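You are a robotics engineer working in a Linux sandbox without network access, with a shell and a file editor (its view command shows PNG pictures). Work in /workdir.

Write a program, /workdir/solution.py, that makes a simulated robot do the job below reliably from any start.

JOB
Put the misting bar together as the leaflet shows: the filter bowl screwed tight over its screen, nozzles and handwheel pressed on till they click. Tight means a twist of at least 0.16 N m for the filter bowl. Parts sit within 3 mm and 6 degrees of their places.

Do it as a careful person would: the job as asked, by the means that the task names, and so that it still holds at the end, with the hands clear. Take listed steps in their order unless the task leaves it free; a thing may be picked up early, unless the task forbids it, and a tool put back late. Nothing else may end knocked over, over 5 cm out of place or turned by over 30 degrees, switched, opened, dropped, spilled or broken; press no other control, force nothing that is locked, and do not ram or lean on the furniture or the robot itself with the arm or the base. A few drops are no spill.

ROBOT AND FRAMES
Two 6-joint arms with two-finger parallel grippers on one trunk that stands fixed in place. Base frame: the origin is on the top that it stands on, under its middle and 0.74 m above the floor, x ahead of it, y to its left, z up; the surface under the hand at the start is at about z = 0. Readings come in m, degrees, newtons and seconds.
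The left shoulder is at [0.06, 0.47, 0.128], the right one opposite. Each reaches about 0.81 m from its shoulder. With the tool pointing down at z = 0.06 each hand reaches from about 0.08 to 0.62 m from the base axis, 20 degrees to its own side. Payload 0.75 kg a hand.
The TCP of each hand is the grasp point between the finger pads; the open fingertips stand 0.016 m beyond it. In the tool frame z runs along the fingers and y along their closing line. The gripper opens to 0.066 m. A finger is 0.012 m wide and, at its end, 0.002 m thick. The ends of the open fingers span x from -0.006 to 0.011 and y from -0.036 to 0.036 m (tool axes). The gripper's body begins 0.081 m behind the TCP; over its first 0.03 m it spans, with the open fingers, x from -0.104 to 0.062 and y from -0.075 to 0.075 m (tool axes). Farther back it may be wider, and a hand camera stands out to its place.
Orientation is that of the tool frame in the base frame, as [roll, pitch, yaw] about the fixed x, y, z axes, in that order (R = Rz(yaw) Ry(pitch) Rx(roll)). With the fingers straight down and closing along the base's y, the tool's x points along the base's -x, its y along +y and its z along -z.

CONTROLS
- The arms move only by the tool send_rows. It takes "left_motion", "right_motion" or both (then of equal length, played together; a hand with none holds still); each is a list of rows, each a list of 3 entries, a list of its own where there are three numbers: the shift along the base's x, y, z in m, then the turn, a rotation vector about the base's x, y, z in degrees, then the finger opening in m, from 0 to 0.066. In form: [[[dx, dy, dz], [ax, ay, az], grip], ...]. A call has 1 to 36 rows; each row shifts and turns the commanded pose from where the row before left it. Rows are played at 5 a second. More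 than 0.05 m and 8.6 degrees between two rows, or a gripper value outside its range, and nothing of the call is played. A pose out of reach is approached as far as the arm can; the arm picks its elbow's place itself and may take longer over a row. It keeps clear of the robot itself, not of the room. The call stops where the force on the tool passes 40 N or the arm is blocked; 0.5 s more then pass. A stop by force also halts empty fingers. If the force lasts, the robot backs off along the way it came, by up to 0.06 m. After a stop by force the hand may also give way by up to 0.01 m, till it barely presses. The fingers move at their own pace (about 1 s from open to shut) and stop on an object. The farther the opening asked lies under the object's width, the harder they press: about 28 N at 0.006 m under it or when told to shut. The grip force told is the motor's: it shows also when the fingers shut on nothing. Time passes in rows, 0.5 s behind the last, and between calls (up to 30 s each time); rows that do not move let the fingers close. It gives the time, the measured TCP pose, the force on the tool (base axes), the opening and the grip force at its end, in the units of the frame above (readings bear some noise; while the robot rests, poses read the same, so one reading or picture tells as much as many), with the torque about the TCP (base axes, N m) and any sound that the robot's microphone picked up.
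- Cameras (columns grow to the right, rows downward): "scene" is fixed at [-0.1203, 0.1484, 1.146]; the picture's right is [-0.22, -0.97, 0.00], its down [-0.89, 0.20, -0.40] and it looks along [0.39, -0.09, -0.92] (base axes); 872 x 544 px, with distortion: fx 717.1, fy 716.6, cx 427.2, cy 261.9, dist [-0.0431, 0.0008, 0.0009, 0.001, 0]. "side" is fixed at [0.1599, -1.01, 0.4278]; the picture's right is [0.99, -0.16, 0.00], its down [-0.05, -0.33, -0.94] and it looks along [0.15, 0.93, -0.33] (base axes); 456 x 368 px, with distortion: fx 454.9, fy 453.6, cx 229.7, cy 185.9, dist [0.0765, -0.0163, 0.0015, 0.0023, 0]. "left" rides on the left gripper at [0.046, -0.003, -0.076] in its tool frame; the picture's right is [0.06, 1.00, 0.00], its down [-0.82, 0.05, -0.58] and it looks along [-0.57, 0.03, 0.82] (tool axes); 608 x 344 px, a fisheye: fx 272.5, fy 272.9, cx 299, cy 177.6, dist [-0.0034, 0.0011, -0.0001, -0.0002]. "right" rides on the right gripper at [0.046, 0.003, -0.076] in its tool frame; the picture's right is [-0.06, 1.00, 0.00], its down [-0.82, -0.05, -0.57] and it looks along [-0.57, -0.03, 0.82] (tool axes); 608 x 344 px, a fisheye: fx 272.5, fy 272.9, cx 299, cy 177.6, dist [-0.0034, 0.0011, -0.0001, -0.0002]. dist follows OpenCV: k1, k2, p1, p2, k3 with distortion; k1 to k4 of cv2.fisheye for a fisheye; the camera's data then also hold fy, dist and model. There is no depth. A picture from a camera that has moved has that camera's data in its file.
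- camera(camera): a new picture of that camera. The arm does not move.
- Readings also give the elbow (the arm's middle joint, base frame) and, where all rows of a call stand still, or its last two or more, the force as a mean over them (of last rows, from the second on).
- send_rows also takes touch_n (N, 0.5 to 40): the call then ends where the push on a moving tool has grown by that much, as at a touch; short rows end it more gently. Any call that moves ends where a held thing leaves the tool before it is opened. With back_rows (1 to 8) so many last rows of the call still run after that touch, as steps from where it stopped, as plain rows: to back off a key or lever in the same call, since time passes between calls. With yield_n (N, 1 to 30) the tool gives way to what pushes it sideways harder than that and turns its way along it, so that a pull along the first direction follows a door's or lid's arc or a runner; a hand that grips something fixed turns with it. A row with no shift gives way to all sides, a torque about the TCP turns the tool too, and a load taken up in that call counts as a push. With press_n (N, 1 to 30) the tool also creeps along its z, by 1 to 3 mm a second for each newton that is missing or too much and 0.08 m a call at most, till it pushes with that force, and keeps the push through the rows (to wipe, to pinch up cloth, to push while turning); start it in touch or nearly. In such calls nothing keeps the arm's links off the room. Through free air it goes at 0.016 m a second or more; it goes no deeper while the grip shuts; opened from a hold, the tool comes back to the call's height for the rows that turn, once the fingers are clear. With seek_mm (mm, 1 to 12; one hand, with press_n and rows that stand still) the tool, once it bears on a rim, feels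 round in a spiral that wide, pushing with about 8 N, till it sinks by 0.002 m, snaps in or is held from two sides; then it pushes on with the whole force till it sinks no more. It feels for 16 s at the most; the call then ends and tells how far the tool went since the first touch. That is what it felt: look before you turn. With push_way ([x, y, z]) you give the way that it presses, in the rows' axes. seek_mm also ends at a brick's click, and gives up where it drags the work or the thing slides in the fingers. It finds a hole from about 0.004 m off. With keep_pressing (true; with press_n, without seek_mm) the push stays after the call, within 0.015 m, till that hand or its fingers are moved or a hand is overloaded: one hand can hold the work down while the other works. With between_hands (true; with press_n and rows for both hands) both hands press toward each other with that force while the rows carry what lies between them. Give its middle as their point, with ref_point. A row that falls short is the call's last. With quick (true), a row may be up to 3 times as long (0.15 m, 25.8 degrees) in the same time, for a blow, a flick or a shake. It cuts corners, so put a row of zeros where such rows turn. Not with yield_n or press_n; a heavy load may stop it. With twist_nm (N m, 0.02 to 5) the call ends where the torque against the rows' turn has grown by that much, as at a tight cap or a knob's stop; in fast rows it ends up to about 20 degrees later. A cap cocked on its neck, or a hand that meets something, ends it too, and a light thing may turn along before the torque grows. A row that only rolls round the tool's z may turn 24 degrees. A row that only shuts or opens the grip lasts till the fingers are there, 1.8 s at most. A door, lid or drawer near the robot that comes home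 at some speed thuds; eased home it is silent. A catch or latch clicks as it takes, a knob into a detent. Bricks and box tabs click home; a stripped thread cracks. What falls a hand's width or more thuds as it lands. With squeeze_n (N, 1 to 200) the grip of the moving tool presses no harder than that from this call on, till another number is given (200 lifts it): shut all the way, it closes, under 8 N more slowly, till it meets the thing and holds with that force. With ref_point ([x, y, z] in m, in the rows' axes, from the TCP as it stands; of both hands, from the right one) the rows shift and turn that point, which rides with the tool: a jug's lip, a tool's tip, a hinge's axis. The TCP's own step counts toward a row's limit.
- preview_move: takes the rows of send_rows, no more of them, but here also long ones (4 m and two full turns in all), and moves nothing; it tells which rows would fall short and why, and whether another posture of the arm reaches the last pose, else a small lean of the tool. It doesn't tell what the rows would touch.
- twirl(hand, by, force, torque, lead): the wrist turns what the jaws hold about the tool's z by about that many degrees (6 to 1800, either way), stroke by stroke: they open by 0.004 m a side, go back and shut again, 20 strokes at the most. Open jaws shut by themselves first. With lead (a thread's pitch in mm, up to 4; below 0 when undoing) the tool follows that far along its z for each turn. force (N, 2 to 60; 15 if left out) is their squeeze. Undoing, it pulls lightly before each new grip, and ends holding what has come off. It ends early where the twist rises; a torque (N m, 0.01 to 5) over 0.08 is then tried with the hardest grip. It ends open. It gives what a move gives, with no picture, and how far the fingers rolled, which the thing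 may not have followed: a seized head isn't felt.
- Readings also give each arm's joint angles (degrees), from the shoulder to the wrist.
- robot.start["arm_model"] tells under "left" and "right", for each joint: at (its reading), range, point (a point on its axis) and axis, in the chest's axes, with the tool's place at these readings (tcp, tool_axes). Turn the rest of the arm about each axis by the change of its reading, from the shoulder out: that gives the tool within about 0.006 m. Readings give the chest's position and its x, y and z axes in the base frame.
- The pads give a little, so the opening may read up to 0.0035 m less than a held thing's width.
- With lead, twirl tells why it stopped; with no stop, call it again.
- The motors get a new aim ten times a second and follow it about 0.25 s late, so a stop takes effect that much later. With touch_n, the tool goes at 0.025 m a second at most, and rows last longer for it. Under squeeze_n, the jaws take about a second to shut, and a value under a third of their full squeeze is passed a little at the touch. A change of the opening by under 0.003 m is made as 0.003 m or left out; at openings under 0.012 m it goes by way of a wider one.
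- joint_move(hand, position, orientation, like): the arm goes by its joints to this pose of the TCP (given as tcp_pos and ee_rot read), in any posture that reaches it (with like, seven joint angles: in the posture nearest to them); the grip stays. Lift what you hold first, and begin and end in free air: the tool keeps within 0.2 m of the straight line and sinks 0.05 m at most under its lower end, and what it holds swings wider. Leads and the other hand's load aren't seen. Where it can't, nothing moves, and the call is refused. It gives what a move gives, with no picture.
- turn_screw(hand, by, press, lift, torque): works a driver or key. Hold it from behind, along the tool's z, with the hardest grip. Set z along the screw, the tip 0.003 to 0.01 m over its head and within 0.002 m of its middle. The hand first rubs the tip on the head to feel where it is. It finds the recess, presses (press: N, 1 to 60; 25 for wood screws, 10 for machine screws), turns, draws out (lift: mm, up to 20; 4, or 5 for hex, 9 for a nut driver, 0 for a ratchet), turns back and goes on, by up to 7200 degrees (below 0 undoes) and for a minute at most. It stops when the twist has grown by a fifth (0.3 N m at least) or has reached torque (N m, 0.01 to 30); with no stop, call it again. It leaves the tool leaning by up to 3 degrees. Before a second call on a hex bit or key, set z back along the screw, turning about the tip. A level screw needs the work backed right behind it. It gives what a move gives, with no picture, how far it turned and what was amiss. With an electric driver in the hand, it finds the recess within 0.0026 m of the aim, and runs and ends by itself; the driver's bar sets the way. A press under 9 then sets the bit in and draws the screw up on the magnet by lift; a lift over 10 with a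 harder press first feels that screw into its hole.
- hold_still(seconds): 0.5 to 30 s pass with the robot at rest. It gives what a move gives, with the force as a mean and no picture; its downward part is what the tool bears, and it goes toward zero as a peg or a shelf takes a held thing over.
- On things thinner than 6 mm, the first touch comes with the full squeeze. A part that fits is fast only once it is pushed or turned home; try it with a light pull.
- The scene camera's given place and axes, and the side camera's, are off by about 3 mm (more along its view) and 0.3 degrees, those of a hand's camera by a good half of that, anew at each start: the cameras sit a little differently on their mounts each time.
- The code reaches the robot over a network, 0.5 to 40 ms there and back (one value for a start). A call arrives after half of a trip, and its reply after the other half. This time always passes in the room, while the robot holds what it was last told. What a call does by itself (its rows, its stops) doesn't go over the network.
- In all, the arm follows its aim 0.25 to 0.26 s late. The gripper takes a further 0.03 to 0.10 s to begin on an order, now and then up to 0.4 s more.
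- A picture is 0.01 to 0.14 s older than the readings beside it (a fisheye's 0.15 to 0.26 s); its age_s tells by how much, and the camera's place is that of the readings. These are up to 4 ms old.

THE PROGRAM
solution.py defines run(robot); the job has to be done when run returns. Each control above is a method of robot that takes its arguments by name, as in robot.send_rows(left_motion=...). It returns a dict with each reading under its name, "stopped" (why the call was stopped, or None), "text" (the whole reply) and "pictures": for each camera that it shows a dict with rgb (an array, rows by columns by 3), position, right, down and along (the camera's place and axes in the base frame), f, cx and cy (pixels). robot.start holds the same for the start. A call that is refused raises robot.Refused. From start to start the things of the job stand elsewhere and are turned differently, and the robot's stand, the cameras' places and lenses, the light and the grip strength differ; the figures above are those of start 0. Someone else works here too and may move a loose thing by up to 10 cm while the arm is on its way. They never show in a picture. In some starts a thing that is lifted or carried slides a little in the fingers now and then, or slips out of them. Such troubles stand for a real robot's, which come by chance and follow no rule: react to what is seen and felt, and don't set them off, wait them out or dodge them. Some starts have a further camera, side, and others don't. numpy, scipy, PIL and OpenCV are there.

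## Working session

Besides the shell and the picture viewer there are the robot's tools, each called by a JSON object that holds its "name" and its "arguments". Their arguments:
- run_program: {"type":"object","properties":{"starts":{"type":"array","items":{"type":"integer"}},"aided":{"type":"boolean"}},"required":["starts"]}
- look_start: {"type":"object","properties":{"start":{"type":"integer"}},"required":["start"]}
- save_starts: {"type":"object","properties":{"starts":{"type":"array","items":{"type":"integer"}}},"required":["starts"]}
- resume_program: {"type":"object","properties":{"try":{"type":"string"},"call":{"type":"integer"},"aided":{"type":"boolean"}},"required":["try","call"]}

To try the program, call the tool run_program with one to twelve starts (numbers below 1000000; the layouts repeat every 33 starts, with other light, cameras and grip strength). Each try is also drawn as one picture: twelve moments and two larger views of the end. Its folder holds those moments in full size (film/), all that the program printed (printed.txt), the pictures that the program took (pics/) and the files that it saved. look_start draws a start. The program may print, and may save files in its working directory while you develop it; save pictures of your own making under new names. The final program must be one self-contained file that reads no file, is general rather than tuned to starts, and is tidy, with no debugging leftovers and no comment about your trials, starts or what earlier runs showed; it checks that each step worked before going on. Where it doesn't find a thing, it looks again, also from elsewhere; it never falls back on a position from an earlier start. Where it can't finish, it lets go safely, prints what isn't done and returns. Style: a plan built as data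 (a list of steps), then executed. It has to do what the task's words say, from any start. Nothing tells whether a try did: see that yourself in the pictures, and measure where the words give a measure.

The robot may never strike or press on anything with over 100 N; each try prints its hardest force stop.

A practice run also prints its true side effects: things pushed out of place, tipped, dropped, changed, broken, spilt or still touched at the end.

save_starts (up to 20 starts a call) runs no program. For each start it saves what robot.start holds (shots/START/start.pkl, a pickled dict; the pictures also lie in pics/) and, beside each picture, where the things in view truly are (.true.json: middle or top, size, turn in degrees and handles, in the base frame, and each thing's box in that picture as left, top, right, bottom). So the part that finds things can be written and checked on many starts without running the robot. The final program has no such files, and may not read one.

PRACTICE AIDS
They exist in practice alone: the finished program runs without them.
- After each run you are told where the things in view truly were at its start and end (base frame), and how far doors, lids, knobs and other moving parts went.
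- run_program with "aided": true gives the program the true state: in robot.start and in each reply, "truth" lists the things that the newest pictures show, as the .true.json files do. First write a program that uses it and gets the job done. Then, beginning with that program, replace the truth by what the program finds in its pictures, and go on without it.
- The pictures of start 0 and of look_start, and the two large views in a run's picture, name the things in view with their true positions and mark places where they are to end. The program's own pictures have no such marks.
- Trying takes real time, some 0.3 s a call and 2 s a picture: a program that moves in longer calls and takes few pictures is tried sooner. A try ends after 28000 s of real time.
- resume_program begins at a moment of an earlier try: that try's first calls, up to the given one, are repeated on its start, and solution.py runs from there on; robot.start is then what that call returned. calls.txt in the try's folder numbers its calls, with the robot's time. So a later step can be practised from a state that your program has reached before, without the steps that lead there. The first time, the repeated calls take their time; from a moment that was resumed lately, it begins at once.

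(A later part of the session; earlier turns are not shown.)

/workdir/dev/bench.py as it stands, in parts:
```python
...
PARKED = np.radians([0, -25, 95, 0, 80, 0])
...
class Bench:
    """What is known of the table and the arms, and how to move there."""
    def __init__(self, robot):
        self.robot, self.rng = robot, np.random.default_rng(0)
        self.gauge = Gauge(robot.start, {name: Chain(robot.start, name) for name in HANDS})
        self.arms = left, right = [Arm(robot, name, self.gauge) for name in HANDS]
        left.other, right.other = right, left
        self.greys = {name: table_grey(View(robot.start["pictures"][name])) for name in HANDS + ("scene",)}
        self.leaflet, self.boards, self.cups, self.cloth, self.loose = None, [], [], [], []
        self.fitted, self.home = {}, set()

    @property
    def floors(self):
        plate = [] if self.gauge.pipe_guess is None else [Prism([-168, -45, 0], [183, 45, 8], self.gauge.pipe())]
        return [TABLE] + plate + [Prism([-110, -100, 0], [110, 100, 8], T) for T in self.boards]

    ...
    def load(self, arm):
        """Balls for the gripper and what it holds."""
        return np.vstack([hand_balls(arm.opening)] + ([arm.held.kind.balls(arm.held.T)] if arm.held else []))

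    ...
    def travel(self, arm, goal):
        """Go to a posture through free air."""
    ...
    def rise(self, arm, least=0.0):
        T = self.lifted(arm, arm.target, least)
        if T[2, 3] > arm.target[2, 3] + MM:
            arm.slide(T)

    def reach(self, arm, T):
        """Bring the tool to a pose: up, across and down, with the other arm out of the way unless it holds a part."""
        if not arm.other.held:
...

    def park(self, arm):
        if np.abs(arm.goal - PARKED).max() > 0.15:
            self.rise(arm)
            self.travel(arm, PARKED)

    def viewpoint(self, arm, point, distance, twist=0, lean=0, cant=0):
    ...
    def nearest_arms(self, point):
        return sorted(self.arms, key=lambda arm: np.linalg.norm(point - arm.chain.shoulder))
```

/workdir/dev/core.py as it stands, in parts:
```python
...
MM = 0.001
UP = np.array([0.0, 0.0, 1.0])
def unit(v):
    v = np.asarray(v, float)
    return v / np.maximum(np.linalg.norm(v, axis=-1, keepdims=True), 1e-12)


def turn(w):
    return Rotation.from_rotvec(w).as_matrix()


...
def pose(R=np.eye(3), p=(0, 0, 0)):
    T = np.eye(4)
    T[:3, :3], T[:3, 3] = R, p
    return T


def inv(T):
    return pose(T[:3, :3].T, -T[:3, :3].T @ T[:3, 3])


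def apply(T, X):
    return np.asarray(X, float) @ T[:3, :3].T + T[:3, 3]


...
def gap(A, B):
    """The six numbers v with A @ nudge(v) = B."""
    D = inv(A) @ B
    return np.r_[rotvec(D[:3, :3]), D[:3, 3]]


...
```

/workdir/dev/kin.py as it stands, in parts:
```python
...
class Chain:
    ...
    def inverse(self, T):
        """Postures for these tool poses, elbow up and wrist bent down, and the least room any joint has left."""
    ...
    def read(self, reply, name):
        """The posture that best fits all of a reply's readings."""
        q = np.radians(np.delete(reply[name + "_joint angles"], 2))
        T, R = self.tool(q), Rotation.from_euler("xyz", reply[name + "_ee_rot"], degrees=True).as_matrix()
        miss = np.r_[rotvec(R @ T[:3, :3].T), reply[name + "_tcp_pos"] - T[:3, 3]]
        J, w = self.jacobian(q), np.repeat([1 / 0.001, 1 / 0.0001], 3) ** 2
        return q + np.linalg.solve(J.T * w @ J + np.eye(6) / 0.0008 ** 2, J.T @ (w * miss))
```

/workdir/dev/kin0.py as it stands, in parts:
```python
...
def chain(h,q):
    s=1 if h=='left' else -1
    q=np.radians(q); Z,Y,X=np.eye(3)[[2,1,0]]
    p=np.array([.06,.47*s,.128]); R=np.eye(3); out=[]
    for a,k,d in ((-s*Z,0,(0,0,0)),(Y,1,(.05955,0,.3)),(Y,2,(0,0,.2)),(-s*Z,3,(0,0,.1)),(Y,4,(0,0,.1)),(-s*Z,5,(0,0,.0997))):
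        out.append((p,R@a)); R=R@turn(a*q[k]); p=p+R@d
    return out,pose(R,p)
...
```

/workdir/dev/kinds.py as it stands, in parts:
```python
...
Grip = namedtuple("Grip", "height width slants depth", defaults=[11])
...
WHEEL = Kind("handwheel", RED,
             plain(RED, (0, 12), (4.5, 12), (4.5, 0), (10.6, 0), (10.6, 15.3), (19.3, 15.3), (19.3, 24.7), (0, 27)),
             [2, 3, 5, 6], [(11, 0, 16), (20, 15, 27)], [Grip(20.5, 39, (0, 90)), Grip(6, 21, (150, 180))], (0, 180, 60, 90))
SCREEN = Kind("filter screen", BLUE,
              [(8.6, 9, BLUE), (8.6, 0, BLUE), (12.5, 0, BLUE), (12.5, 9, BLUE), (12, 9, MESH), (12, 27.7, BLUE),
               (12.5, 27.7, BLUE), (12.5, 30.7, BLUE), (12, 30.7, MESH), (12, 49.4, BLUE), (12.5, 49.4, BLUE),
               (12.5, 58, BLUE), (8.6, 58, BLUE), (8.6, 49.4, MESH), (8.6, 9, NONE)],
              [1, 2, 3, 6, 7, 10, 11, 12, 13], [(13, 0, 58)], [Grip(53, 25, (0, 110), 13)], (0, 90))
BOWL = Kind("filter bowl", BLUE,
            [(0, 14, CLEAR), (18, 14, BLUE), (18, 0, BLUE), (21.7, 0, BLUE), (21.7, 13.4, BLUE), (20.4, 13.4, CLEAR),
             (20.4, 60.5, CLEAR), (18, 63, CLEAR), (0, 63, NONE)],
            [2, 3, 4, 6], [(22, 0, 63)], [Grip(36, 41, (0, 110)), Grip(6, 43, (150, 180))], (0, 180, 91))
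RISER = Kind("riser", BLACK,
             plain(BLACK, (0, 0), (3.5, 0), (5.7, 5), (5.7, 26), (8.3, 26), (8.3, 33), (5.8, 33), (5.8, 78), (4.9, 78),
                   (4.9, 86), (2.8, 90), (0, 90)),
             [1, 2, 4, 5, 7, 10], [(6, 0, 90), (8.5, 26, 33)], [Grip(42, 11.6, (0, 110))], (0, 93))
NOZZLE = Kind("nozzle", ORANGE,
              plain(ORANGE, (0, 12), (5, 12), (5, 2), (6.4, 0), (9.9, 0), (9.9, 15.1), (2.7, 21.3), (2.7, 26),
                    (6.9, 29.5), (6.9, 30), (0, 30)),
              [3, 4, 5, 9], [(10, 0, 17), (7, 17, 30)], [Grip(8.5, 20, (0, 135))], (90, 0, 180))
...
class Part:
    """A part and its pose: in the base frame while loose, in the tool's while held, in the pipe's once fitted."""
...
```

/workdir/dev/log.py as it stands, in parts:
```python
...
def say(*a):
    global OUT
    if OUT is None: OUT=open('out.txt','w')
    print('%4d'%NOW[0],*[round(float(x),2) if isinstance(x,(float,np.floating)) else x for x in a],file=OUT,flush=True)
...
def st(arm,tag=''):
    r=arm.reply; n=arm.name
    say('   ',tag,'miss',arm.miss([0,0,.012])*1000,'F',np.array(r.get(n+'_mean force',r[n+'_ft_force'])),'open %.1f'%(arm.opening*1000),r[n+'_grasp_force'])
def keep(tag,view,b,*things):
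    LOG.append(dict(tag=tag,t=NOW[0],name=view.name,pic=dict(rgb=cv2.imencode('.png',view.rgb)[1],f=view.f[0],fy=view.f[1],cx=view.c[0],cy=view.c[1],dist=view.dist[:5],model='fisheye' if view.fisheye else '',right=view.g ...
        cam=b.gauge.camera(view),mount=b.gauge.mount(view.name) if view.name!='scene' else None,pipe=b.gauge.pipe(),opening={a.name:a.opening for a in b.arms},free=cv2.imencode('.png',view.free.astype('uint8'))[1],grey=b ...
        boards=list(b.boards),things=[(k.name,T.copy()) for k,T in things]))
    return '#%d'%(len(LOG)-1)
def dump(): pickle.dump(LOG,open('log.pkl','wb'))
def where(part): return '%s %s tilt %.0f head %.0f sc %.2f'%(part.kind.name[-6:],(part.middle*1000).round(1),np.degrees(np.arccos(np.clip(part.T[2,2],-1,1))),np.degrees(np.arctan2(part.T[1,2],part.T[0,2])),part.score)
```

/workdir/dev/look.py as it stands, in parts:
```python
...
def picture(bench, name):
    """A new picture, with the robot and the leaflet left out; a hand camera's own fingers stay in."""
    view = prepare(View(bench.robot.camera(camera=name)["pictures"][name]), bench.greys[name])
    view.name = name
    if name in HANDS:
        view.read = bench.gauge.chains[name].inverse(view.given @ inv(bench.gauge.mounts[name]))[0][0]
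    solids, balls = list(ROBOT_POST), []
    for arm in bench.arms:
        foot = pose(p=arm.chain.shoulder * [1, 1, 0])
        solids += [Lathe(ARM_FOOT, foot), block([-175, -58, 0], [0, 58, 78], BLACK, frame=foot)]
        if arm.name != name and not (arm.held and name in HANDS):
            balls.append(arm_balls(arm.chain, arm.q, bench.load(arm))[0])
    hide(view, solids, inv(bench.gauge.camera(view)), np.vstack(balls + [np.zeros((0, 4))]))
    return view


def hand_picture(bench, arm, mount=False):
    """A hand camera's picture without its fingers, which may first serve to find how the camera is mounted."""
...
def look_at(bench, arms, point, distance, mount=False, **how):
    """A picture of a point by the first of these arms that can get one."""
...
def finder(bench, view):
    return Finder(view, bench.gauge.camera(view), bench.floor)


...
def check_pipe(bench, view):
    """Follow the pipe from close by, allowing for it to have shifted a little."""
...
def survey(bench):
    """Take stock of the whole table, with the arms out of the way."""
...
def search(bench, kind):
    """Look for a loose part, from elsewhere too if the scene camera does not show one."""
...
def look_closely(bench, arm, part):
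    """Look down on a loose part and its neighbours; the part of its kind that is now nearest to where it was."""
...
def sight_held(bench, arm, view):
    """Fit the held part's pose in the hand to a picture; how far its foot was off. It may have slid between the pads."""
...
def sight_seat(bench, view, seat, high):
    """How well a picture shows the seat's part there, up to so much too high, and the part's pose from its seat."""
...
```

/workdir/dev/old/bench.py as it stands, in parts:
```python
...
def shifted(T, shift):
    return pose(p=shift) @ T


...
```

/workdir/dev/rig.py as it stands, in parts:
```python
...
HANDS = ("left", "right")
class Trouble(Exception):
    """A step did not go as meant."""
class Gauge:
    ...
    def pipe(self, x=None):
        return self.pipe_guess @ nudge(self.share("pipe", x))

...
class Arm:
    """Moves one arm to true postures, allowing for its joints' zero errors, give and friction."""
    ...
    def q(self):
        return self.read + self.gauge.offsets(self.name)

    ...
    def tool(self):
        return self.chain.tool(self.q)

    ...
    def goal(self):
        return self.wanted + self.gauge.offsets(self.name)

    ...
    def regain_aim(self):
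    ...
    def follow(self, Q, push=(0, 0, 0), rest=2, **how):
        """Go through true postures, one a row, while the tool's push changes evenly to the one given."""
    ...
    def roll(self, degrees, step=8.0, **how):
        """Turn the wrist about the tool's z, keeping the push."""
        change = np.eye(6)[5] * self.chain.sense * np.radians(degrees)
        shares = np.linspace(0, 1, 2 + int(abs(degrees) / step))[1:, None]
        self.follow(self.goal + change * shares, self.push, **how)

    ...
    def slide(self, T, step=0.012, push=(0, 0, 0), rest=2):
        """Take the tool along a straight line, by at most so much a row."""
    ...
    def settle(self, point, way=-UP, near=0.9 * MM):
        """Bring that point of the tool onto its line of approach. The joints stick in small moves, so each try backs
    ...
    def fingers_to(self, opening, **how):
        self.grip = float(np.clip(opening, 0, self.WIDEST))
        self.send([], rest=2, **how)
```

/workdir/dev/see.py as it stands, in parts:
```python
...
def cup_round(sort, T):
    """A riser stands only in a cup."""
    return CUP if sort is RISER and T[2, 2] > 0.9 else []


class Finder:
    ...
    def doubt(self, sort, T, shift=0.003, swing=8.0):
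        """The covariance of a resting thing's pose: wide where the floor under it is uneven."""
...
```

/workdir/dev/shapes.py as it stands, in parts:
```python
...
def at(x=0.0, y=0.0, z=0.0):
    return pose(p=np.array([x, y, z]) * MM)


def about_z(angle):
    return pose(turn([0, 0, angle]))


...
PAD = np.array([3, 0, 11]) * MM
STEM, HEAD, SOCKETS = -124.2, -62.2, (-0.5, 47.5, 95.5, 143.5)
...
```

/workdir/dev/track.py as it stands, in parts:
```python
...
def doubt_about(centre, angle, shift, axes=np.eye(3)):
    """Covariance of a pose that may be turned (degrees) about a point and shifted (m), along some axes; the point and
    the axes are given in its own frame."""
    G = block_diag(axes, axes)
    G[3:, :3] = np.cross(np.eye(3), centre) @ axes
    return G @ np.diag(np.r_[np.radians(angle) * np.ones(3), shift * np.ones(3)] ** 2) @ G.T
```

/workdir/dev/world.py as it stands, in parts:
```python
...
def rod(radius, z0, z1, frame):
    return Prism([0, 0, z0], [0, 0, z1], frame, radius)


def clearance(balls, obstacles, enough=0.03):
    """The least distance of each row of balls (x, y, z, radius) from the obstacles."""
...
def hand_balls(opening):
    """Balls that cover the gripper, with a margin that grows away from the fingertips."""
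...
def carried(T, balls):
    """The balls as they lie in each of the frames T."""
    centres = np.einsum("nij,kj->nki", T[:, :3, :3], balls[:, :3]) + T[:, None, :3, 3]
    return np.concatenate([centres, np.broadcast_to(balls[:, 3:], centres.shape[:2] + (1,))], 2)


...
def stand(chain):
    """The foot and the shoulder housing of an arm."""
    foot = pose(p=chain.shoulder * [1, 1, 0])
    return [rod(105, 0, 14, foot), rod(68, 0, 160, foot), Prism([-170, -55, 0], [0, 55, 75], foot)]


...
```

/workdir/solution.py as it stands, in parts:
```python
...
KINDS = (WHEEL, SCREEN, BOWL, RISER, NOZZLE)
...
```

View /workdir/start0/pics/000_scene.png

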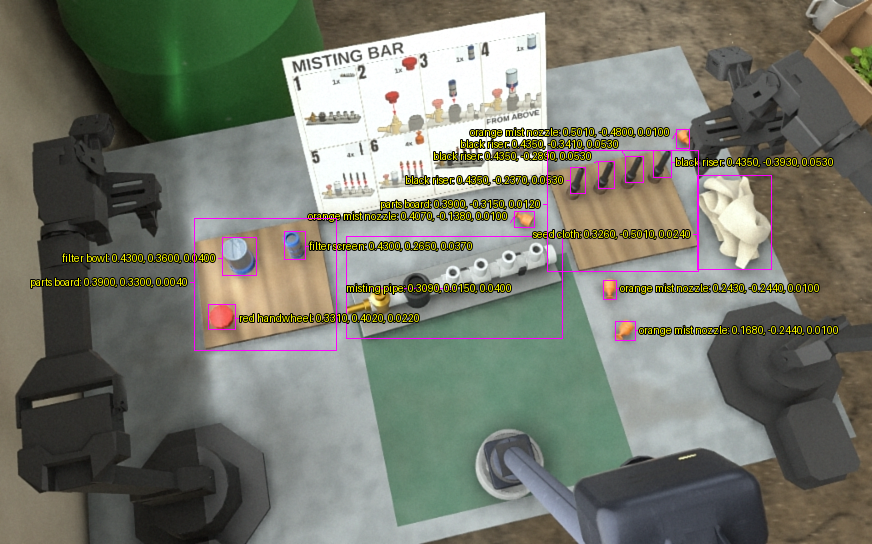

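```bash
cd /workdir/dev && cat > grasp.py <<'EOF'
from look import *

SPINS = np.array([about_z(a) for a in np.radians(np.arange(0, 360, 10))])
SLANTS = sorted({side * slant for slant in (0, 15, 30, 45, 60, 75, 90, 110, 130, 150) for side in (-1, 1)} | {180}, key=abs)
DETOUR = 3.0
Grasp = namedtuple("Grasp", "cost arm grip G opening")


def hold(grip, slant, aside=3):
    """The tool's pose in a part's frame; slant is the angle (degrees) of the fingers from the part's axis."""
    a = np.radians(slant)
    R = np.array([[-np.cos(a), 0, np.sin(a)], [0, 1, 0], [-np.sin(a), 0, -np.cos(a)]])
    return pose(R, (UP * grip.height - R @ [aside, 0, grip.depth]) * MM)


def backed(T, distance):
    return T @ pose(p=[0, 0, -distance])


def stand_off(kind, G):
    """How far the tool has to draw back from the pose G on a part to be clear of it and see it."""
    return 0.045 + max((np.array([0, kind.length]) - G[2, 3]) * -G[2, 2]) + 0.5 * kind.radius * abs(G[2, 0])


def let_go_width(grip):
    return min(Arm.WIDEST, (grip.width + 10) * MM)


def rate_poses(bench, arm, ways, balls, obstacles):
    """A cost for each tool pose, given the poses on its way in (ways[0] are the poses themselves); infinite where the
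    arm cannot go. Room, level jaws and easy joints count for a pose."""
    ways = np.array(ways)
    Q, slack = arm.chain.inverse(ways)
    Q, slack = Q.reshape(len(ways), -1, 6), slack.reshape(len(ways), -1).min(0)
    cost = np.full(len(slack), np.inf)
    k = np.flatnonzero((slack > 0.04) & (np.abs(Q[..., 3]).max(0) < 2.75) & (np.ptp(Q, axis=0).max(1) < 0.7))
    if len(k):
        k = k[clearance(carried(ways[0, k], balls), bench.floors) > 0]
    if len(k):
        room = bench.room(arm, Q[:, k].reshape(-1, 6), balls, obstacles).reshape(len(ways), -1).min(0)
        soft = np.maximum(clearance(carried(ways[0, k], balls), bench.cloth), -0.01)
        strain = 0.15 * Q[0, k, 3] ** 2 + 0.04 * Q[0, k, 5] ** 2 + 0.4 * np.exp(-slack[k] / 0.15)
        risk = 2.5 * np.exp(-np.maximum(room, 0) / 0.005) + np.exp(-soft / 0.01) + 8 * ways[0, k, 2, 1] ** 2
        cost[k] = np.where(room > 0, risk + strain, np.inf)
    return cost


def rate_seating(bench, arm, seat, grip, G):
    """The cost of bringing a part, held at G, to its seat for each of the spins."""
    T = bench.gauge.pipe() @ seat.T @ SPINS @ G
    ways = [T, shifted(T, UP * seat.entry), shifted(T, UP * seat.hover), backed(T, 0.025), backed(T, 0.05)]
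    cost = rate_poses(bench, arm, ways, hand_balls(let_go_width(grip)), bench.obstacles(arm, seat, parked=True))
    return cost + 0.8 * (1 + G[2, 2]) + 0.3 * (G[2, 0] < -0.1)


def best_grasp(bench, part, seat):
    """The grasp of a loose part that is best for taking it and then seating it, if need be after a regrasp."""
    best, kind = Grasp(np.inf, None, None, None, None), part.kind
    for arm in bench.nearest_arms(part.middle):
        obstacles = bench.obstacles(arm, part, parked=True)
        for grip, slant in [(g, s) for g in kind.grips for s in SLANTS if g.slants[0] <= abs(s) <= g.slants[1]]:
            G = hold(grip, slant)
            T = part.T @ SPINS @ G
            ways = [T, shifted(T, UP * 0.03)] + [backed(T, share * stand_off(kind, G)) for share in (0.3, 0.6, 1)]
            openings = np.minimum((grip.width + np.array([18, 9])) * MM, Arm.WIDEST)
            costs = np.array([rate_poses(bench, arm, ways, hand_balls(width), obstacles) for width in openings])
            costs += [[0], [0.5]] + bench.rng.random(costs.shape) * 0.5 * bench.mishaps_near(part.middle)
            if costs.min() < best.cost:
                cost = costs.min() + min(rate_seating(bench, arm, seat, grip, G).min(), DETOUR + 0.3 * abs(G[2, 0]))
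                wide, spin = np.unravel_index(costs.argmin(), costs.shape)
                if cost < best.cost:
                    best = Grasp(cost, arm, grip, SPINS[spin] @ G, openings[wide])
    if best.arm is None:
        raise Trouble("the %s cannot be reached" % kind.name)
    return best


def best_rest(bench, arm, owner):
    """The pose in which to set the held part down so that the owner can easily take it: in the open, standing or
    with its top toward the owner."""
    part, things = arm.held, bench.things() + bench.floors[1:] + stand(owner.chain)
    spots = np.array([(x, y, 0.0) for x in np.arange(0.02, 0.56, 0.02) for y in np.arange(-0.4, 0.41, 0.02)])
    room = clearance(np.c_[spots + UP * 0.02, np.zeros(len(spots))][:, None], things + bench.cloth, 0.1)
    far = [np.linalg.norm(spots - a.chain.shoulder * [1, 1, 0], axis=1) for a in (owner, arm)]
    worth = room - 0.3 * np.abs(far[0] - 0.42) - 0.6 * np.maximum(far[1] - 0.48, 0) + 0.01 * bench.rng.random(len(spots))
    poses, extra = [], []
    for i in np.argsort(-worth)[:24:2]:
        toward = unit((owner.chain.shoulder - spots[i]) * [1, 1, 0])
        for T in part.kind.rests:
            if T[2, 2] > 0.9 and part.kind is not RISER or abs(T[2, 2]) < 0.1 and T[:3, 2] @ toward > 0.3:
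                spins = SPINS if T[2, 2] > 0.9 else SPINS[::3]
                poses += list(shifted(T, spots[i]) @ spins)
                extra += [1.5 * (1 - T[2, 2] - T[:3, 2] @ toward) - T[2, 2] - 30 * worth[i]] * len(spins)
    T = np.array(poses) @ inv(part.T)
    ways = [T, shifted(T, UP * 0.04), backed(T, 0.05)]
    cost = rate_poses(bench, arm, ways, hand_balls(let_go_width(part.grip)), bench.obstacles(arm, parked=True)) + extra
    if not np.isfinite(cost.min()):
        raise Trouble("there is no place to set the %s down" % part.kind.name)
    return poses[cost.argmin()]


def best_meeting(bench, giver):
    """Where the giver best holds out its part, top first, and the other arm's grasp of it there."""
    part, taker, options = giver.held, giver.other, []
    grip, toward = part.kind.grips[0], np.sign(taker.chain.shoulder[1])
    for x, z, rise in [(x, z, rise) for x in (0.24, 0.32) for z in (0.26, 0.32) for rise in (0, 20)]:
        P = pose(turn([-toward * np.radians(90 - rise), 0, 0]), [x, 0, z])
        costs = []
        for arm, G in ((giver, inv(part.T)), (taker, hold(grip, 0))):
            T = P @ SPINS @ G
            costs.append(rate_poses(bench, arm, [T, backed(T, 0.06)], hand_balls(Arm.WIDEST), bench.things()))
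        spins = [SPINS[cost.argmin()] for cost in costs]
        options.append((P @ spins[0], Grasp(sum(cost.min() for cost in costs), taker, grip,
                                            inv(spins[0]) @ spins[1] @ hold(grip, 0), Arm.WIDEST)))
    P, grasp = min(options, key=lambda option: option[1].cost)
    if not np.isfinite(grasp.cost):
        raise Trouble("the hands cannot meet")
    return P, grasp
EOF
cat > job.py <<'EOF'
from grasp import *

SQUEEZE = {SCREEN: 15, BOWL: 20}
TIGHT = 0.24


class Seat:
    """Where a part belongs, in the pipe's frame (mm). The part meets it so much higher (entry), is sighted from higher
    still (hover) and is pushed down with up to so many newtons."""

    def __init__(self, name, kind, x, z, entry, hover, force, clicks=False):
        self.name, self.kind, self.T, self.force, self.clicks = name, kind, at(x, 0, z), force, clicks
        self.entry, self.hover = entry * MM, hover * MM


WHEEL_SEAT = Seat("the handwheel", WHEEL, STEM, 66.5, 13, 38, 30, clicks=True)
SCREEN_SEAT = Seat("the filter screen", SCREEN, HEAD, 57, 11, 33, 10)
THREAD = Seat("the filter bowl", BOWL, HEAD, 64, 12, 68, 3)
BOWL_SEAT = Seat("the tight filter bowl", BOWL, HEAD, 56.5, 12, 75, 0)
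RISER_SEATS = [Seat("riser %d" % (i + 1), RISER, x, 47, 23, 42, 28) for i, x in enumerate(SOCKETS)]
NOZZLE_SEATS = [Seat("nozzle %d" % (i + 1), NOZZLE, x, 125, 12, 32, 28, clicks=True) for i, x in enumerate(SOCKETS)]


def seat_point(bench, seat):
    return apply(bench.gauge.pipe() @ seat.T, seat.kind.middle)


def check_grip(arm):
    if abs(arm.opening / MM - arm.held.grip.width + 1) > 4:
        raise Trouble("the %s has slipped" % arm.held.kind.name)


def take(bench, part, grasp, doubt):
    """Sight a part from just before it, go in and close the fingers on it."""
    arm, kind = grasp.arm, part.kind
    bench.reach(arm, backed(part.T @ grasp.G, stand_off(kind, grasp.G)))
    for again in (False, True):
        view = hand_picture(bench, arm)
        look, before = finder(bench, view), part.middle
        score, part.T = look.follow(kind, part.T, doubt(look))
        say('    pre', where(part), score, (part.middle - before) * 1000, keep('pre', view, bench, (kind, part.T)))  #dbg
        if score < 0.35:
            raise Trouble("the %s is not where it was" % kind.name)
        if again or np.linalg.norm(part.middle - before) < 5 * MM:
            break
        arm.slide(backed(part.T @ grasp.G, stand_off(kind, grasp.G)))
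    T = part.T @ grasp.G
    arm.fingers_to(grasp.opening)
    arm.slide(backed(T, 0.008 + kind.radius * abs(grasp.G[2, 0]) / 2), step=0.009)
    arm.settle(PAD, T[:3, 2], 1.5 * MM)
    arm.slide(T, step=0.005)
    st(arm, 'at grasp')  #dbg
    seen = inv(arm.tool) @ part.T
    arm.fingers_to(0, squeeze_n=SQUEEZE.get(kind, 200))
    st(arm, 'shut')  #dbg
    if abs(arm.opening / MM - grasp.grip.width + 1) > 4:
        arm.fingers_to(grasp.opening)
        arm.slide(backed(T, stand_off(kind, grasp.G)))
        raise Trouble("the fingers did not close on the %s as they should" % kind.name)
    arm.held = between_pads(Part(kind, seen), grasp.grip)


def between_pads(part, grip):
    """The pads have set the part's axis midway between them and parallel to them."""
    middle, axis = apply(part.T, UP * grip.height * MM), part.T[:3, 2]
    R = turn(np.cross(axis, unit(axis * [1, 0, 1]))) @ part.T[:3, :3]
    part.T, part.grip = pose(R, middle * [1, 0, 1] - R[:, 2] * grip.height * MM), grip
    return part


def pick(bench, seat):
    """Find a loose part for the seat and lift it."""
    if not any(part.kind is seat.kind for part in bench.loose):
        search(bench, seat.kind)
    part = min((part for part in bench.loose if part.kind is seat.kind),
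               key=lambda part: bench.mishaps_near(part.middle) - part.score)
    try:
        part = look_closely(bench, bench.nearest_arms(part.middle)[0], part)
        grasp = best_grasp(bench, part, seat)
        say('  grasp', where(part), grasp.arm.name, grasp.cost, 'slant %.0f' % np.degrees(np.arctan2(-grasp.G[2, 0], -grasp.G[2, 2])), grasp.opening * 1000)  #dbg
        take(bench, part, grasp, lambda look: look.doubt(part.kind, part.T, 0.002, 4))
    except Trouble:
        bench.mishaps.append(part.middle)
        raise
    bench.loose.remove(part)
    if cup_round(part.kind, part.T):
        bench.cups.append(rod(13, 0, 16, part.T))
    arm = grasp.arm
    arm.slide(shifted(arm.target, UP * 0.025), step=0.006)
    check_grip(arm)
    return arm


def let_go(bench, arm):
    """Open the fingers and draw back from the part, which stays where it is."""
    part = arm.held
    arm.fingers_to(let_go_width(part.grip))
    arm.held, T = None, arm.target
    for distance in np.array([1, 0.7, 0.4]) * stand_off(part.kind, inv(part.T)):
        if arm.chain.inverse(backed(T, distance))[1][0] > 0:
            arm.slide(backed(T, distance), step=0.009)
            break
    bench.spread(arm)


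def set_down(bench, arm, owner):
    """Put the held part where the owner can take it."""
    part, rest = arm.held, best_rest(bench, arm, owner)
    say('  set down', where(Part(part.kind, rest)))  #dbg
    bench.reach(arm, shifted(rest, UP * 0.035) @ inv(part.T))
    sight_held(bench, arm, hand_picture(bench, arm))
    arm.slide(shifted(rest, UP * 0.006) @ inv(part.T))
    arm.settle(apply(part.T, part.kind.middle), near=1.5 * MM)
    arm.slide(shifted(rest, -UP * MM) @ inv(part.T), step=0.003)
    bench.loose.append(Part(part.kind, rest))
    let_go(bench, arm)


def hand_over(bench, giver):
    """Pass a part that is held by its foot to the other hand."""
    part, (P, grasp) = giver.held, best_meeting(bench, giver)
    bench.reach(giver, P @ inv(part.T))
    sight_held(bench, giver, hand_picture(bench, giver))
    take(bench, Part(part.kind, giver.tool @ part.T), grasp, lambda look: doubt_about(part.kind.middle, [3, 3, 0.01], 0.003))
    let_go(bench, giver)
    bench.park(giver)
    check_grip(grasp.arm)


def fetch(bench, seat):
    """Get a part into a hand in such a way that it can be seated: that arm, and the part's pose on the seat."""
    for _ in range(5):
        arm = next((arm for arm in bench.arms if arm.held), None) or pick(bench, seat)
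        G = inv(arm.held.T)
        cost = rate_seating(bench, arm, seat, arm.held.grip, G) + bench.rng.random(len(SPINS)) * 0.3 * bench.tries
        say('  seating', arm.name, cost.min())  #dbg
        if cost.min() < DETOUR + 1 + 0.3 * bench.tries and arm.held.score > 0:
            return arm, seat.T @ SPINS[cost.argmin()]
        if arm.held.grip is not seat.kind.grips[0]:
            hand_over(bench, arm)
        else:
            set_down(bench, arm, bench.nearest_arms(seat_point(bench, seat))[0])
    raise Trouble("no grasp lets %s be seated" % seat.name)


def line_up(bench, arm, seat, place):
    """Sight the part and the pipe from above the seat, and stop just over it. Gives the tool's pose when seated."""
    part = arm.held

    def seated():
        return bench.gauge.pipe() @ place @ inv(part.T)

    for _ in range(4):
        before, view = seated(), hand_picture(bench, arm)
        check_grip(arm)
        sight_held(bench, arm, view)
        check_pipe(bench, view)
        change = gap(before, seated())
        if np.linalg.norm(change[3:]) < 3 * MM and np.linalg.norm(change[:3]) < np.radians(4):
            break
        arm.slide(shifted(seated(), UP * seat.hover))
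    arm.slide(shifted(seated(), UP * (seat.entry + 4 * MM)), step=0.006)
    arm.settle(part.T[:3, 3])
    st(arm, 'lined up')  #dbg
    return seated()


def bear_down(arm, seat, T, point):
    """Push straight down toward the tool's pose T, ever harder, following the part as it sinks. Gives how high the
    point of the tool ended, and whether the part is home: it clicked or, if it is not meant to, bore the full push."""
    def height():
        return (apply(arm.tool, point) - apply(T, point))[2]

    clicks, force, done = arm.clicks, 0, False
    try:
        for _ in range(30):
            before = height()
            lead = np.clip(before + MM, 0, 3.5 * MM * (force < 12))
            arm.slide(shifted(T, UP * (before - lead)), step=0.003, push=-UP * force, rest=3)
            say('      push', force, 'h', height() * 1000, 'side', (apply(arm.tool, point) - apply(T, point))[:2] * 1000, np.array(arm.reply.get(arm.name + '_mean force', 0)), 'open', arm.opening * 1000)  #dbg
            stuck = before - height() < 0.8 * MM
            done = arm.clicks > clicks if seat.clicks else stuck and force >= seat.force
            on_rim = force >= min(12, seat.force) and height() > seat.entry - 3 * MM
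            if done or height() < -6 * MM or stuck and (on_rim or force >= seat.force):
                break
            force = min(force + 6 * stuck, seat.force)
    except Trouble:
        done = seat.clicks and arm.clicks > clicks
    arm.slide(shifted(T, UP * height()))
    return height(), done


def insert(bench, arm, seat, place):
    """Bring the held part onto its seat, push it down and let go."""
    part = arm.held
    bench.reach(arm, shifted(bench.gauge.pipe() @ place @ inv(part.T), UP * seat.hover))
    for _ in range(3):
        T = line_up(bench, arm, seat, place)
        bench.doubted.add(seat)
        height, home = bear_down(arm, seat, T, part.T[:3, 3])
        if height < seat.entry - 3 * MM:
            bench.fitted[seat] = Part(seat.kind, seat.T)
            let_go(bench, arm)
            return home
        arm.slide(shifted(T, UP * seat.hover), step=0.006)
    part.score = 0
    raise Trouble("%s does not go onto its seat" % seat.name)


def press(bench, seat):
    """Press a part home with the fingertips on its top."""
    kind, tip = seat.kind, np.array([3, 0, 16.3]) * MM
    opening, options = 0.019 * (kind is SCREEN), []
    for arm in bench.arms:
        for slant in (0, -15, -30):
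            T = bench.gauge.pipe() @ seat.T @ SPINS @ hold(Grip(kind.length / MM, 0, (), 16.3), slant)
            cost = rate_poses(bench, arm, [T, shifted(T, UP * 0.05)], hand_balls(opening), bench.obstacles(arm, seat, True))
            options.append((cost.min() - slant / 15, arm, inv(bench.gauge.pipe()) @ T[cost.argmin()]))
    cost, arm, place = min(options, key=lambda option: option[0])
    if not np.isfinite(cost):
        raise Trouble("%s cannot be reached" % seat.name)
    bench.reach(arm, shifted(bench.gauge.pipe() @ place, UP * 0.05))
    check_pipe(bench, hand_picture(bench, arm))
    T = bench.gauge.pipe() @ place
    arm.fingers_to(opening, squeeze_n=10)
    arm.slide(shifted(T, UP * (seat.entry + 2 * MM)))
    arm.settle(tip)
    home = bear_down(arm, seat, T, tip)[1]
    arm.slide(shifted(T, UP * 0.045))
    bench.spread(arm)
    return home


def inspect(bench, seat):
    """Look at a seat, from several sides if need be: how far its part stands too high, or None if none is there."""
    point = seat_point(bench, seat)
    for twist in (0, 45, -45):
        arms = [arm for arm in bench.nearest_arms(point) if not arm.held]
        view = look_at(bench, arms, point, 0.06 + 0.5 * seat.kind.length, twist=twist, lean=15)
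        if view is not None:
            check_pipe(bench, view)
            score, offset = sight_seat(bench, view, seat, seat.entry / 2)
            if score > 0.45 and offset[2, 2] > np.cos(np.radians(5)) and np.linalg.norm(offset[:2, 3]) < 2.5 * MM:
                return offset[2, 3]
    return None


def fit(bench, seat):
    """Put a part on its seat and home, going on from wherever an earlier attempt got to."""
    home = False
    if seat in bench.doubted and not any(arm.held for arm in bench.arms) and inspect(bench, seat) is not None:
        bench.fitted[seat] = Part(seat.kind, seat.T)
    else:
        bench.fitted.pop(seat, None)
        arm, place = fetch(bench, seat)
        home = insert(bench, arm, seat, place)
    for pressed in (False, True):
        high = inspect(bench, seat)
        if high is None:
            del bench.fitted[seat]
            raise Trouble("%s is not on its seat" % seat.name)
        if seat is THREAD or high < 2 * MM and (home or pressed):
            return
        if not pressed:
            press(bench, seat)
    raise Trouble("%s does not go home" % seat.name)


def twist(arm):
    """The torque that the tool meets against a turn about its z."""
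    return -arm.tool[:3, 2] @ arm.reply[arm.name + "_ft_torque"]


def regrip(arm, T, roll, squeeze):
    """Open the fingers, turn the wrist back to this angle and close them again; the twist read while turning freely."""
    arm.fingers_to(0.055)
    arm.slide(T @ about_z(gap(T, arm.target)[2]))
    arm.regain_aim()
    arm.roll(roll - 8 - np.degrees(arm.goal[5]) * arm.chain.sense)
    arm.roll(8, 2)
    arm.settle(np.zeros(3))
    free = twist(arm)
    arm.fingers_to(0, squeeze_n=squeeze)
    st(arm, 'regrip %.2f' % free)  #dbg
    if abs(arm.opening / MM - BOWL.grips[0].width + 1) > 4:
        raise Trouble("the fingers did not close on the filter bowl as they should")
    return free


def tighten(bench):
    """Screw the bowl down in light strokes till it stops, then turn it on slowly till it is tight."""
    if THREAD in bench.fitted and bench.tries and inspect(bench, BOWL_SEAT) is None:
        del bench.fitted[THREAD]
    if THREAD not in bench.fitted and BOWL_SEAT not in bench.fitted:
        fit(bench, THREAD)
    arm, G = bench.nearest_arms(seat_point(bench, THREAD))[0], hold(BOWL.grips[0], 0, aside=0)
    T = bench.gauge.pipe() @ THREAD.T @ SPINS @ G
    place = THREAD.T @ SPINS[np.abs(arm.chain.inverse(T)[0][:, 5]).argmin()] @ G
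    bench.reach(arm, backed(bench.gauge.pipe() @ place, stand_off(BOWL, G)))
    check_pipe(bench, hand_picture(bench, arm))
    T = bench.gauge.pipe() @ place
    arm.slide(T, step=0.009)
    for _ in range(10):
        regrip(arm, T, -140, 12)
        arm.slide(arm.target, push=-UP * 3)
        try:
            arm.roll(280, twist_nm=0.1)
            say('     stroke', twist(arm))  #dbg
            T = shifted(T, -UP * min(1.5 * MM, T[2, 3] - (bench.gauge.pipe() @ BOWL_SEAT.T @ G)[2, 3]))
            continue
        except Trouble as stop:
            say('     stop', stop, twist(arm), np.degrees(arm.q[5]))  #dbg
        free = regrip(arm, T, -40, 200)
        arm.slide(arm.target, push=-UP * 6)
        for _ in range(25):
            arm.roll(3, 1.5)
            say('     turn', np.degrees(arm.q[5]), twist(arm) - free)  #dbg
            if twist(arm) - free >= TIGHT:
                break
        else:
            continue
        break
    else:
        raise Trouble("the filter bowl does not get tight")
    arm.held = Part(BOWL, inv(G))
    arm.slide(arm.target)
    let_go(bench, arm)
    bench.fitted.pop(THREAD, None)
    bench.fitted[BOWL_SEAT] = Part(BOWL, BOWL_SEAT.T)
    high = inspect(bench, BOWL_SEAT)
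    if high is None or high > 2.5 * MM:
        raise Trouble("the filter bowl is not down on its seat")


def check_all(bench):
    """See that every part is still in its place, and refit any that is not."""
    for seat in [WHEEL_SEAT] + NOZZLE_SEATS:
        view = picture(bench, "scene")
        sight_seat(bench, view, seat, 0.004)  #dbg


def clear_hands(bench):
    """Set down whatever is held and draw both arms back."""
    for arm in bench.arms:
        if arm.held:
            set_down(bench, arm, arm)
        bench.park(arm)


def recover(bench):
    """Free the fingers, see what they still hold and look over the table again."""
    for arm in bench.arms:
        if arm.held and arm.opening < 2.5 * MM:
            arm.held = None
        elif arm.held and abs(arm.opening / MM - arm.held.grip.width + 1) > 4:
            arm.held.grip, arm.held.score = arm.held.kind.grips[0]._replace(width=arm.opening / MM + 1), 0
        if not arm.held and arm.grip < arm.opening - MM:
            arm.fingers_to(arm.opening + 0.012)
    survey(bench)


Step = namedtuple("Step", "title action arguments", defaults=[()])
PLAN = [Step("look over the table", survey),
        *[Step("learn the %s arm's errors" % name, calibrate, (name,)) for name in HANDS],
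        Step("find the parts", survey),
        Step("press the handwheel on", fit, (WHEEL_SEAT,)),
        Step("put the screen into the filter head", fit, (SCREEN_SEAT,)),
        Step("put the bowl over the screen", fit, (THREAD,)),
        Step("screw the bowl tight", tighten),
        *[Step("push %s into its socket" % seat.name, fit, (seat,)) for seat in RISER_SEATS],
        *[Step("press %s on" % seat.name, fit, (seat,)) for seat in NOZZLE_SEATS],
        Step("draw the hands back", clear_hands),
        Step("check the finished bar", check_all)]


def carry_out(bench, step, attempts=8):
    """Try a step till it has worked; otherwise give the last trouble."""
    for bench.tries in range(attempts):
        say('STEP', step.title, bench.tries, '(real %d s)' % (time.time() - T0))  #dbg
        try:
            if bench.tries:
                recover(bench)
            step.action(bench, *step.arguments)
            return None
        except Trouble as trouble:
            say('TROUBLE', trouble)  #dbg
            print('%d s %s: %s' % (NOW[0], step.title, trouble))  #dbg
            reason = str(trouble)
    return reason


def run(robot):
    bench = Bench(robot)
    for i, step in enumerate(PLAN):
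        reason = carry_out(bench, step)
        if reason:
            carry_out(bench, Step("let go", clear_hands), 3)
            print("Stopped: %s. Not done: %s." % (reason, "; ".join(left.title for left in PLAN[i:])))
            return
    print("The misting bar is put together.")
EOF
cat > wrap.py <<'EOF'
_run=run
def run(robot):
    try: _run(robot)
    except Exception: say(traceback.format_exc()); print(traceback.format_exc()[-600:])
    say('END real %d s'%(time.time()-T0)); dump()
EOF
python3 - <<'EOF'
import re
s=open('bench.py').read()
s=s.replace("        self.fitted, self.home = {}, set()\n","        self.fitted, self.doubted, self.mishaps, self.tries = {}, set(), [], 0\n")
s=s.replace('''    def park(self, arm):
        if np.abs(arm.goal - PARKED).max() > 0.15:
            self.rise(arm)
            self.travel(arm, PARKED)
''','''    def spread(self, arm):
        """Open empty fingers wide, once they have room."""
        if not arm.held and arm.grip < arm.WIDEST:
            if self.room(arm, arm.q, hand_balls(arm.WIDEST), self.obstacles(arm) + self.floors)[0] > 3 * MM:
                arm.fingers_to(arm.WIDEST)

    def park(self, arm):
        if np.abs(arm.goal - PARKED).max() > 0.15:
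            self.rise(arm)
            self.travel(arm, PARKED)
''')
s=s.replace('''            arm.slide(T)

    def reach''','''            arm.slide(T)
        self.spread(arm)

    def reach''')
s+='''
    def mishaps_near(self, point):
        return sum(np.linalg.norm(point - other) < 0.03 for other in self.mishaps)
'''
open('bench.py','w').write(s)
s=open('log.py').read()
s=s.replace("pipe=b.gauge.pipe(),","pipe=None if b.gauge.pipe_guess is None else b.gauge.pipe(),")
open('log.py','w').write(s)
s=open('look.py').read()
s=s.replace("with the robot and the leaflet left out","with the robot left out")
open('look.py','w').write(s)
EOF
python3 -c "import job" && echo ok
```

```text
ok
```

```bash
cd /workdir/dev && cat > off.py <<'EOF'
from job import *
import job, log, json, glob, sys
def shot(s):
    st=pickle.load(open(f'/workdir/shots/{s}/start.pkl','rb'))
    tr=json.load(open(glob.glob(f'/workdir/shots/{s}/pics/*scene.true.json')[0]))
    return st,(tr if isinstance(tr,list) else tr['things'])
class Fake:
    class Refused(Exception): pass
    def __init__(s,st): s.start=st
    def camera(s,camera): return s.start
def bench_of(s):
    st,tr=shot(s); b=Bench(Fake(st)); park=b.park; b.park=lambda a:None
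    survey(b); return b,tr
def slant_of(G): return np.degrees(np.arctan2(-G[2,0],-G[2,2]))
EOF
cat > t_plan.py <<'EOF'
from off import *
out={}
for s in map(int,sys.argv[2:]):
    t0=time.time()
    try: b,tr=bench_of(s)
    except Exception: print(s,traceback.format_exc()[-300:]); continue
    t1=time.time(); line='%2d leaf %d boards %d cloth %d |'%(s,b.leaflet is not None,len(b.boards),len(b.cloth))
    for k in KINDS:
        T=[t for t in tr if k.name in t['name']]; P=[p for p in b.loose if p.kind is k]
        bad=[p for p in P if min([np.linalg.norm(p.middle-t['centre']) for t in T]+[9])>.015]
        line+=' %s %d/%d%s'%(k.name[-5:],len(P)-len(bad),len(T),' BAD%s'%[(p.middle.round(2).tolist(),round(p.score,2)) for p in bad] if bad else '')
    print(line,'%.0fs'%(t1-t0),flush=True)
    out[s]=dict(x=b.gauge.x,guess=b.gauge.pipe_guess,leaflet=b.leaflet,boards=b.boards,cloth=b.cloth,loose=[(p.kind.name,p.T) for p in b.loose])
pickle.dump(out,open(sys.argv[1],'wb'))
EOF
export OMP_NUM_THREADS=1 OPENBLAS_NUM_THREADS=1
python3 t_plan.py w0.pkl $(seq 0 16) > o0.txt 2>&1 & python3 t_plan.py w1.pkl $(seq 17 32) > o1.txt 2>&1; wait; cat o0.txt o1.txt
```

```text
 0 leaf 1 boards 2 cloth 18 | wheel 1/1 creen 1/1  bowl 1/1 riser 4/4 ozzle 1/4 7s
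 1 leaf 1 boards 2 cloth 6 | wheel 1/1 creen 1/1  bowl 1/1 riser 4/4 ozzle 4/4 8s
 2 leaf 1 boards 2 cloth 11 | wheel 1/1 creen 1/1  bowl 1/1 riser 4/4 ozzle 4/4 8s
 3 leaf 1 boards 2 cloth 5 | wheel 1/1 creen 1/1  bowl 1/1 riser 4/4 ozzle 4/4 7s
 4 leaf 1 boards 2 cloth 124 | wheel 1/1 creen 1/1  bowl 1/1 riser 4/4 ozzle 4/4 10s
 5 leaf 1 boards 2 cloth 35 | wheel 1/1 creen 0/1  bowl 1/1 riser 4/4 ozzle 4/4 8s
6 ^^^^^^^^^^^^^^^^^^^
  File "/workdir/dev/bench.py", line 97, in travel
    arm.regain_aim()
    ~~~~~~~~~~~~~~^^
  File "/workdir/dev/rig.py", line 124, in regain_aim
    self.note(self.robot.joint_move(
              ^^^^^^^^^^^^^^^^^^^^^
AttributeError: 'Fake' object has no attribute 'joint_move'

 7 leaf 1 boards 2 cloth 35 | wheel 1/1 creen 1/1  bowl 1/1 riser 4/4 ozzle 4/4 12s
8 ^^^^^^^^^^^^^^^^^^^
  File "/workdir/dev/bench.py", line 97, in travel
    arm.regain_aim()
    ~~~~~~~~~~~~~~^^
  File "/workdir/dev/rig.py", line 124, in regain_aim
    self.note(self.robot.joint_move(
              ^^^^^^^^^^^^^^^^^^^^^
AttributeError: 'Fake' object has no attribute 'joint_move'

 9 leaf 1 boards 2 cloth 0 | wheel 1/1 creen 1/1  bowl 0/1 BAD[([0.39, 0.37, 0.04], np.float64(0.77))] riser 4/4 ozzle 3/4 BAD[([0.51, -0.42, 0.01], np.float64(0.71))] 12s
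10 leaf 1 boards 2 cloth 13 | wheel 1/1 creen 1/1  bowl 1/1 riser 0/4 ozzle 3/4 7s
11 leaf 1 boards 2 cloth 25 | wheel 1/1 creen 1/1  bowl 1/1 riser 4/4 ozzle 4/4 7s
12 leaf 1 boards 2 cloth 20 | wheel 1/1 creen 1/1  bowl 1/1 riser 4/4 ozzle 4/4 9s
13 leaf 1 boards 2 cloth 0 | wheel 0/1 creen 0/1  bowl 0/1 riser 4/4 ozzle 4/4 12s
14 leaf 1 boards 2 cloth 73 | wheel 1/1 creen 1/1  bowl 1/1 riser 4/4 ozzle 4/4 12s
15 leaf 1 boards 2 cloth 31 | wheel 1/1 creen 1/1  bowl 1/1 riser 4/4 ozzle 3/4 10s
16 ^^^^^^^^^^^^^^^^^^^
  File "/workdir/dev/bench.py", line 97, in travel
    arm.regain_aim()
    ~~~~~~~~~~~~~~^^
  File "/workdir/dev/rig.py", line 124, in regain_aim
    self.note(self.robot.joint_move(
              ^^^^^^^^^^^^^^^^^^^^^
AttributeError: 'Fake' object has no attribute 'joint_move'

17 leaf 1 boards 2 cloth 8 | wheel 1/1 creen 1/1  bowl 1/1 riser 3/4 ozzle 4/4 7s
18 leaf 1 boards 2 cloth 0 | wheel 1/1 creen 1/1  bowl 0/1 BAD[([0.42, 0.24, 0.03], np.float64(0.62))] riser 3/4 ozzle 4/4 13s
19 leaf 1 boards 2 cloth 21 | wheel 1/1 creen 1/1  bowl 1/1 riser 4/4 ozzle 4/4 8s
20 leaf 1 boards 2 cloth 77 | wheel 1/1 creen 1/1  bowl 1/1 riser 3/4 ozzle 4/4 8s
21 leaf 1 boards 2 cloth 120 | wheel 1/1 creen 1/1  bowl 1/1 riser 4/4 ozzle 4/4 7s
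22 leaf 1 boards 2 cloth 20 | wheel 1/1 creen 1/1  bowl 1/1 riser 4/4 ozzle 4/4 7s
23 ^^^^^^^^^^^^^^^^^^^
  File "/workdir/dev/bench.py", line 97, in travel
    arm.regain_aim()
    ~~~~~~~~~~~~~~^^
  File "/workdir/dev/rig.py", line 124, in regain_aim
    self.note(self.robot.joint_move(
              ^^^^^^^^^^^^^^^^^^^^^
AttributeError: 'Fake' object has no attribute 'joint_move'

24 leaf 1 boards 2 cloth 0 | wheel 1/1 creen 0/1  bowl 1/1 riser 4/4 ozzle 3/4 BAD[([0.42, -0.24, 0.02], np.float64(0.53))] 13s
25 leaf 1 boards 2 cloth 26 | wheel 1/1 creen 1/1  bowl 1/1 riser 4/4 ozzle 4/4 12s
26 leaf 1 boards 2 cloth 88 | wheel 1/1 creen 1/1  bowl 1/1 riser 4/4 ozzle 3/4 13s
27 leaf 1 boards 2 cloth 77 | wheel 1/1 creen 1/1  bowl 1/1 riser 3/4 ozzle 3/4 10s
28 leaf 1 boards 2 cloth 25 | wheel 1/1 creen 0/1  bowl 0/1 riser 4/4 ozzle 2/4 10s
29 leaf 1 boards 2 cloth 89 | wheel 1/1 creen 1/1  bowl 1/1 riser 4/4 ozzle 4/4 11s
30 leaf 1 boards 2 cloth 13 | wheel 1/1 creen 1/1  bowl 1/1 riser 4/4 ozzle 4/4 9s
31 leaf 1 boards 2 cloth 10 | wheel 1/1 creen 1/1  bowl 1/1 riser 3/4 ozzle 4/4 7s
32 leaf 1 boards 2 cloth 47 | wheel 1/1 creen 1/1  bowl 1/1 riser 4/4 ozzle 4/4 9s
```

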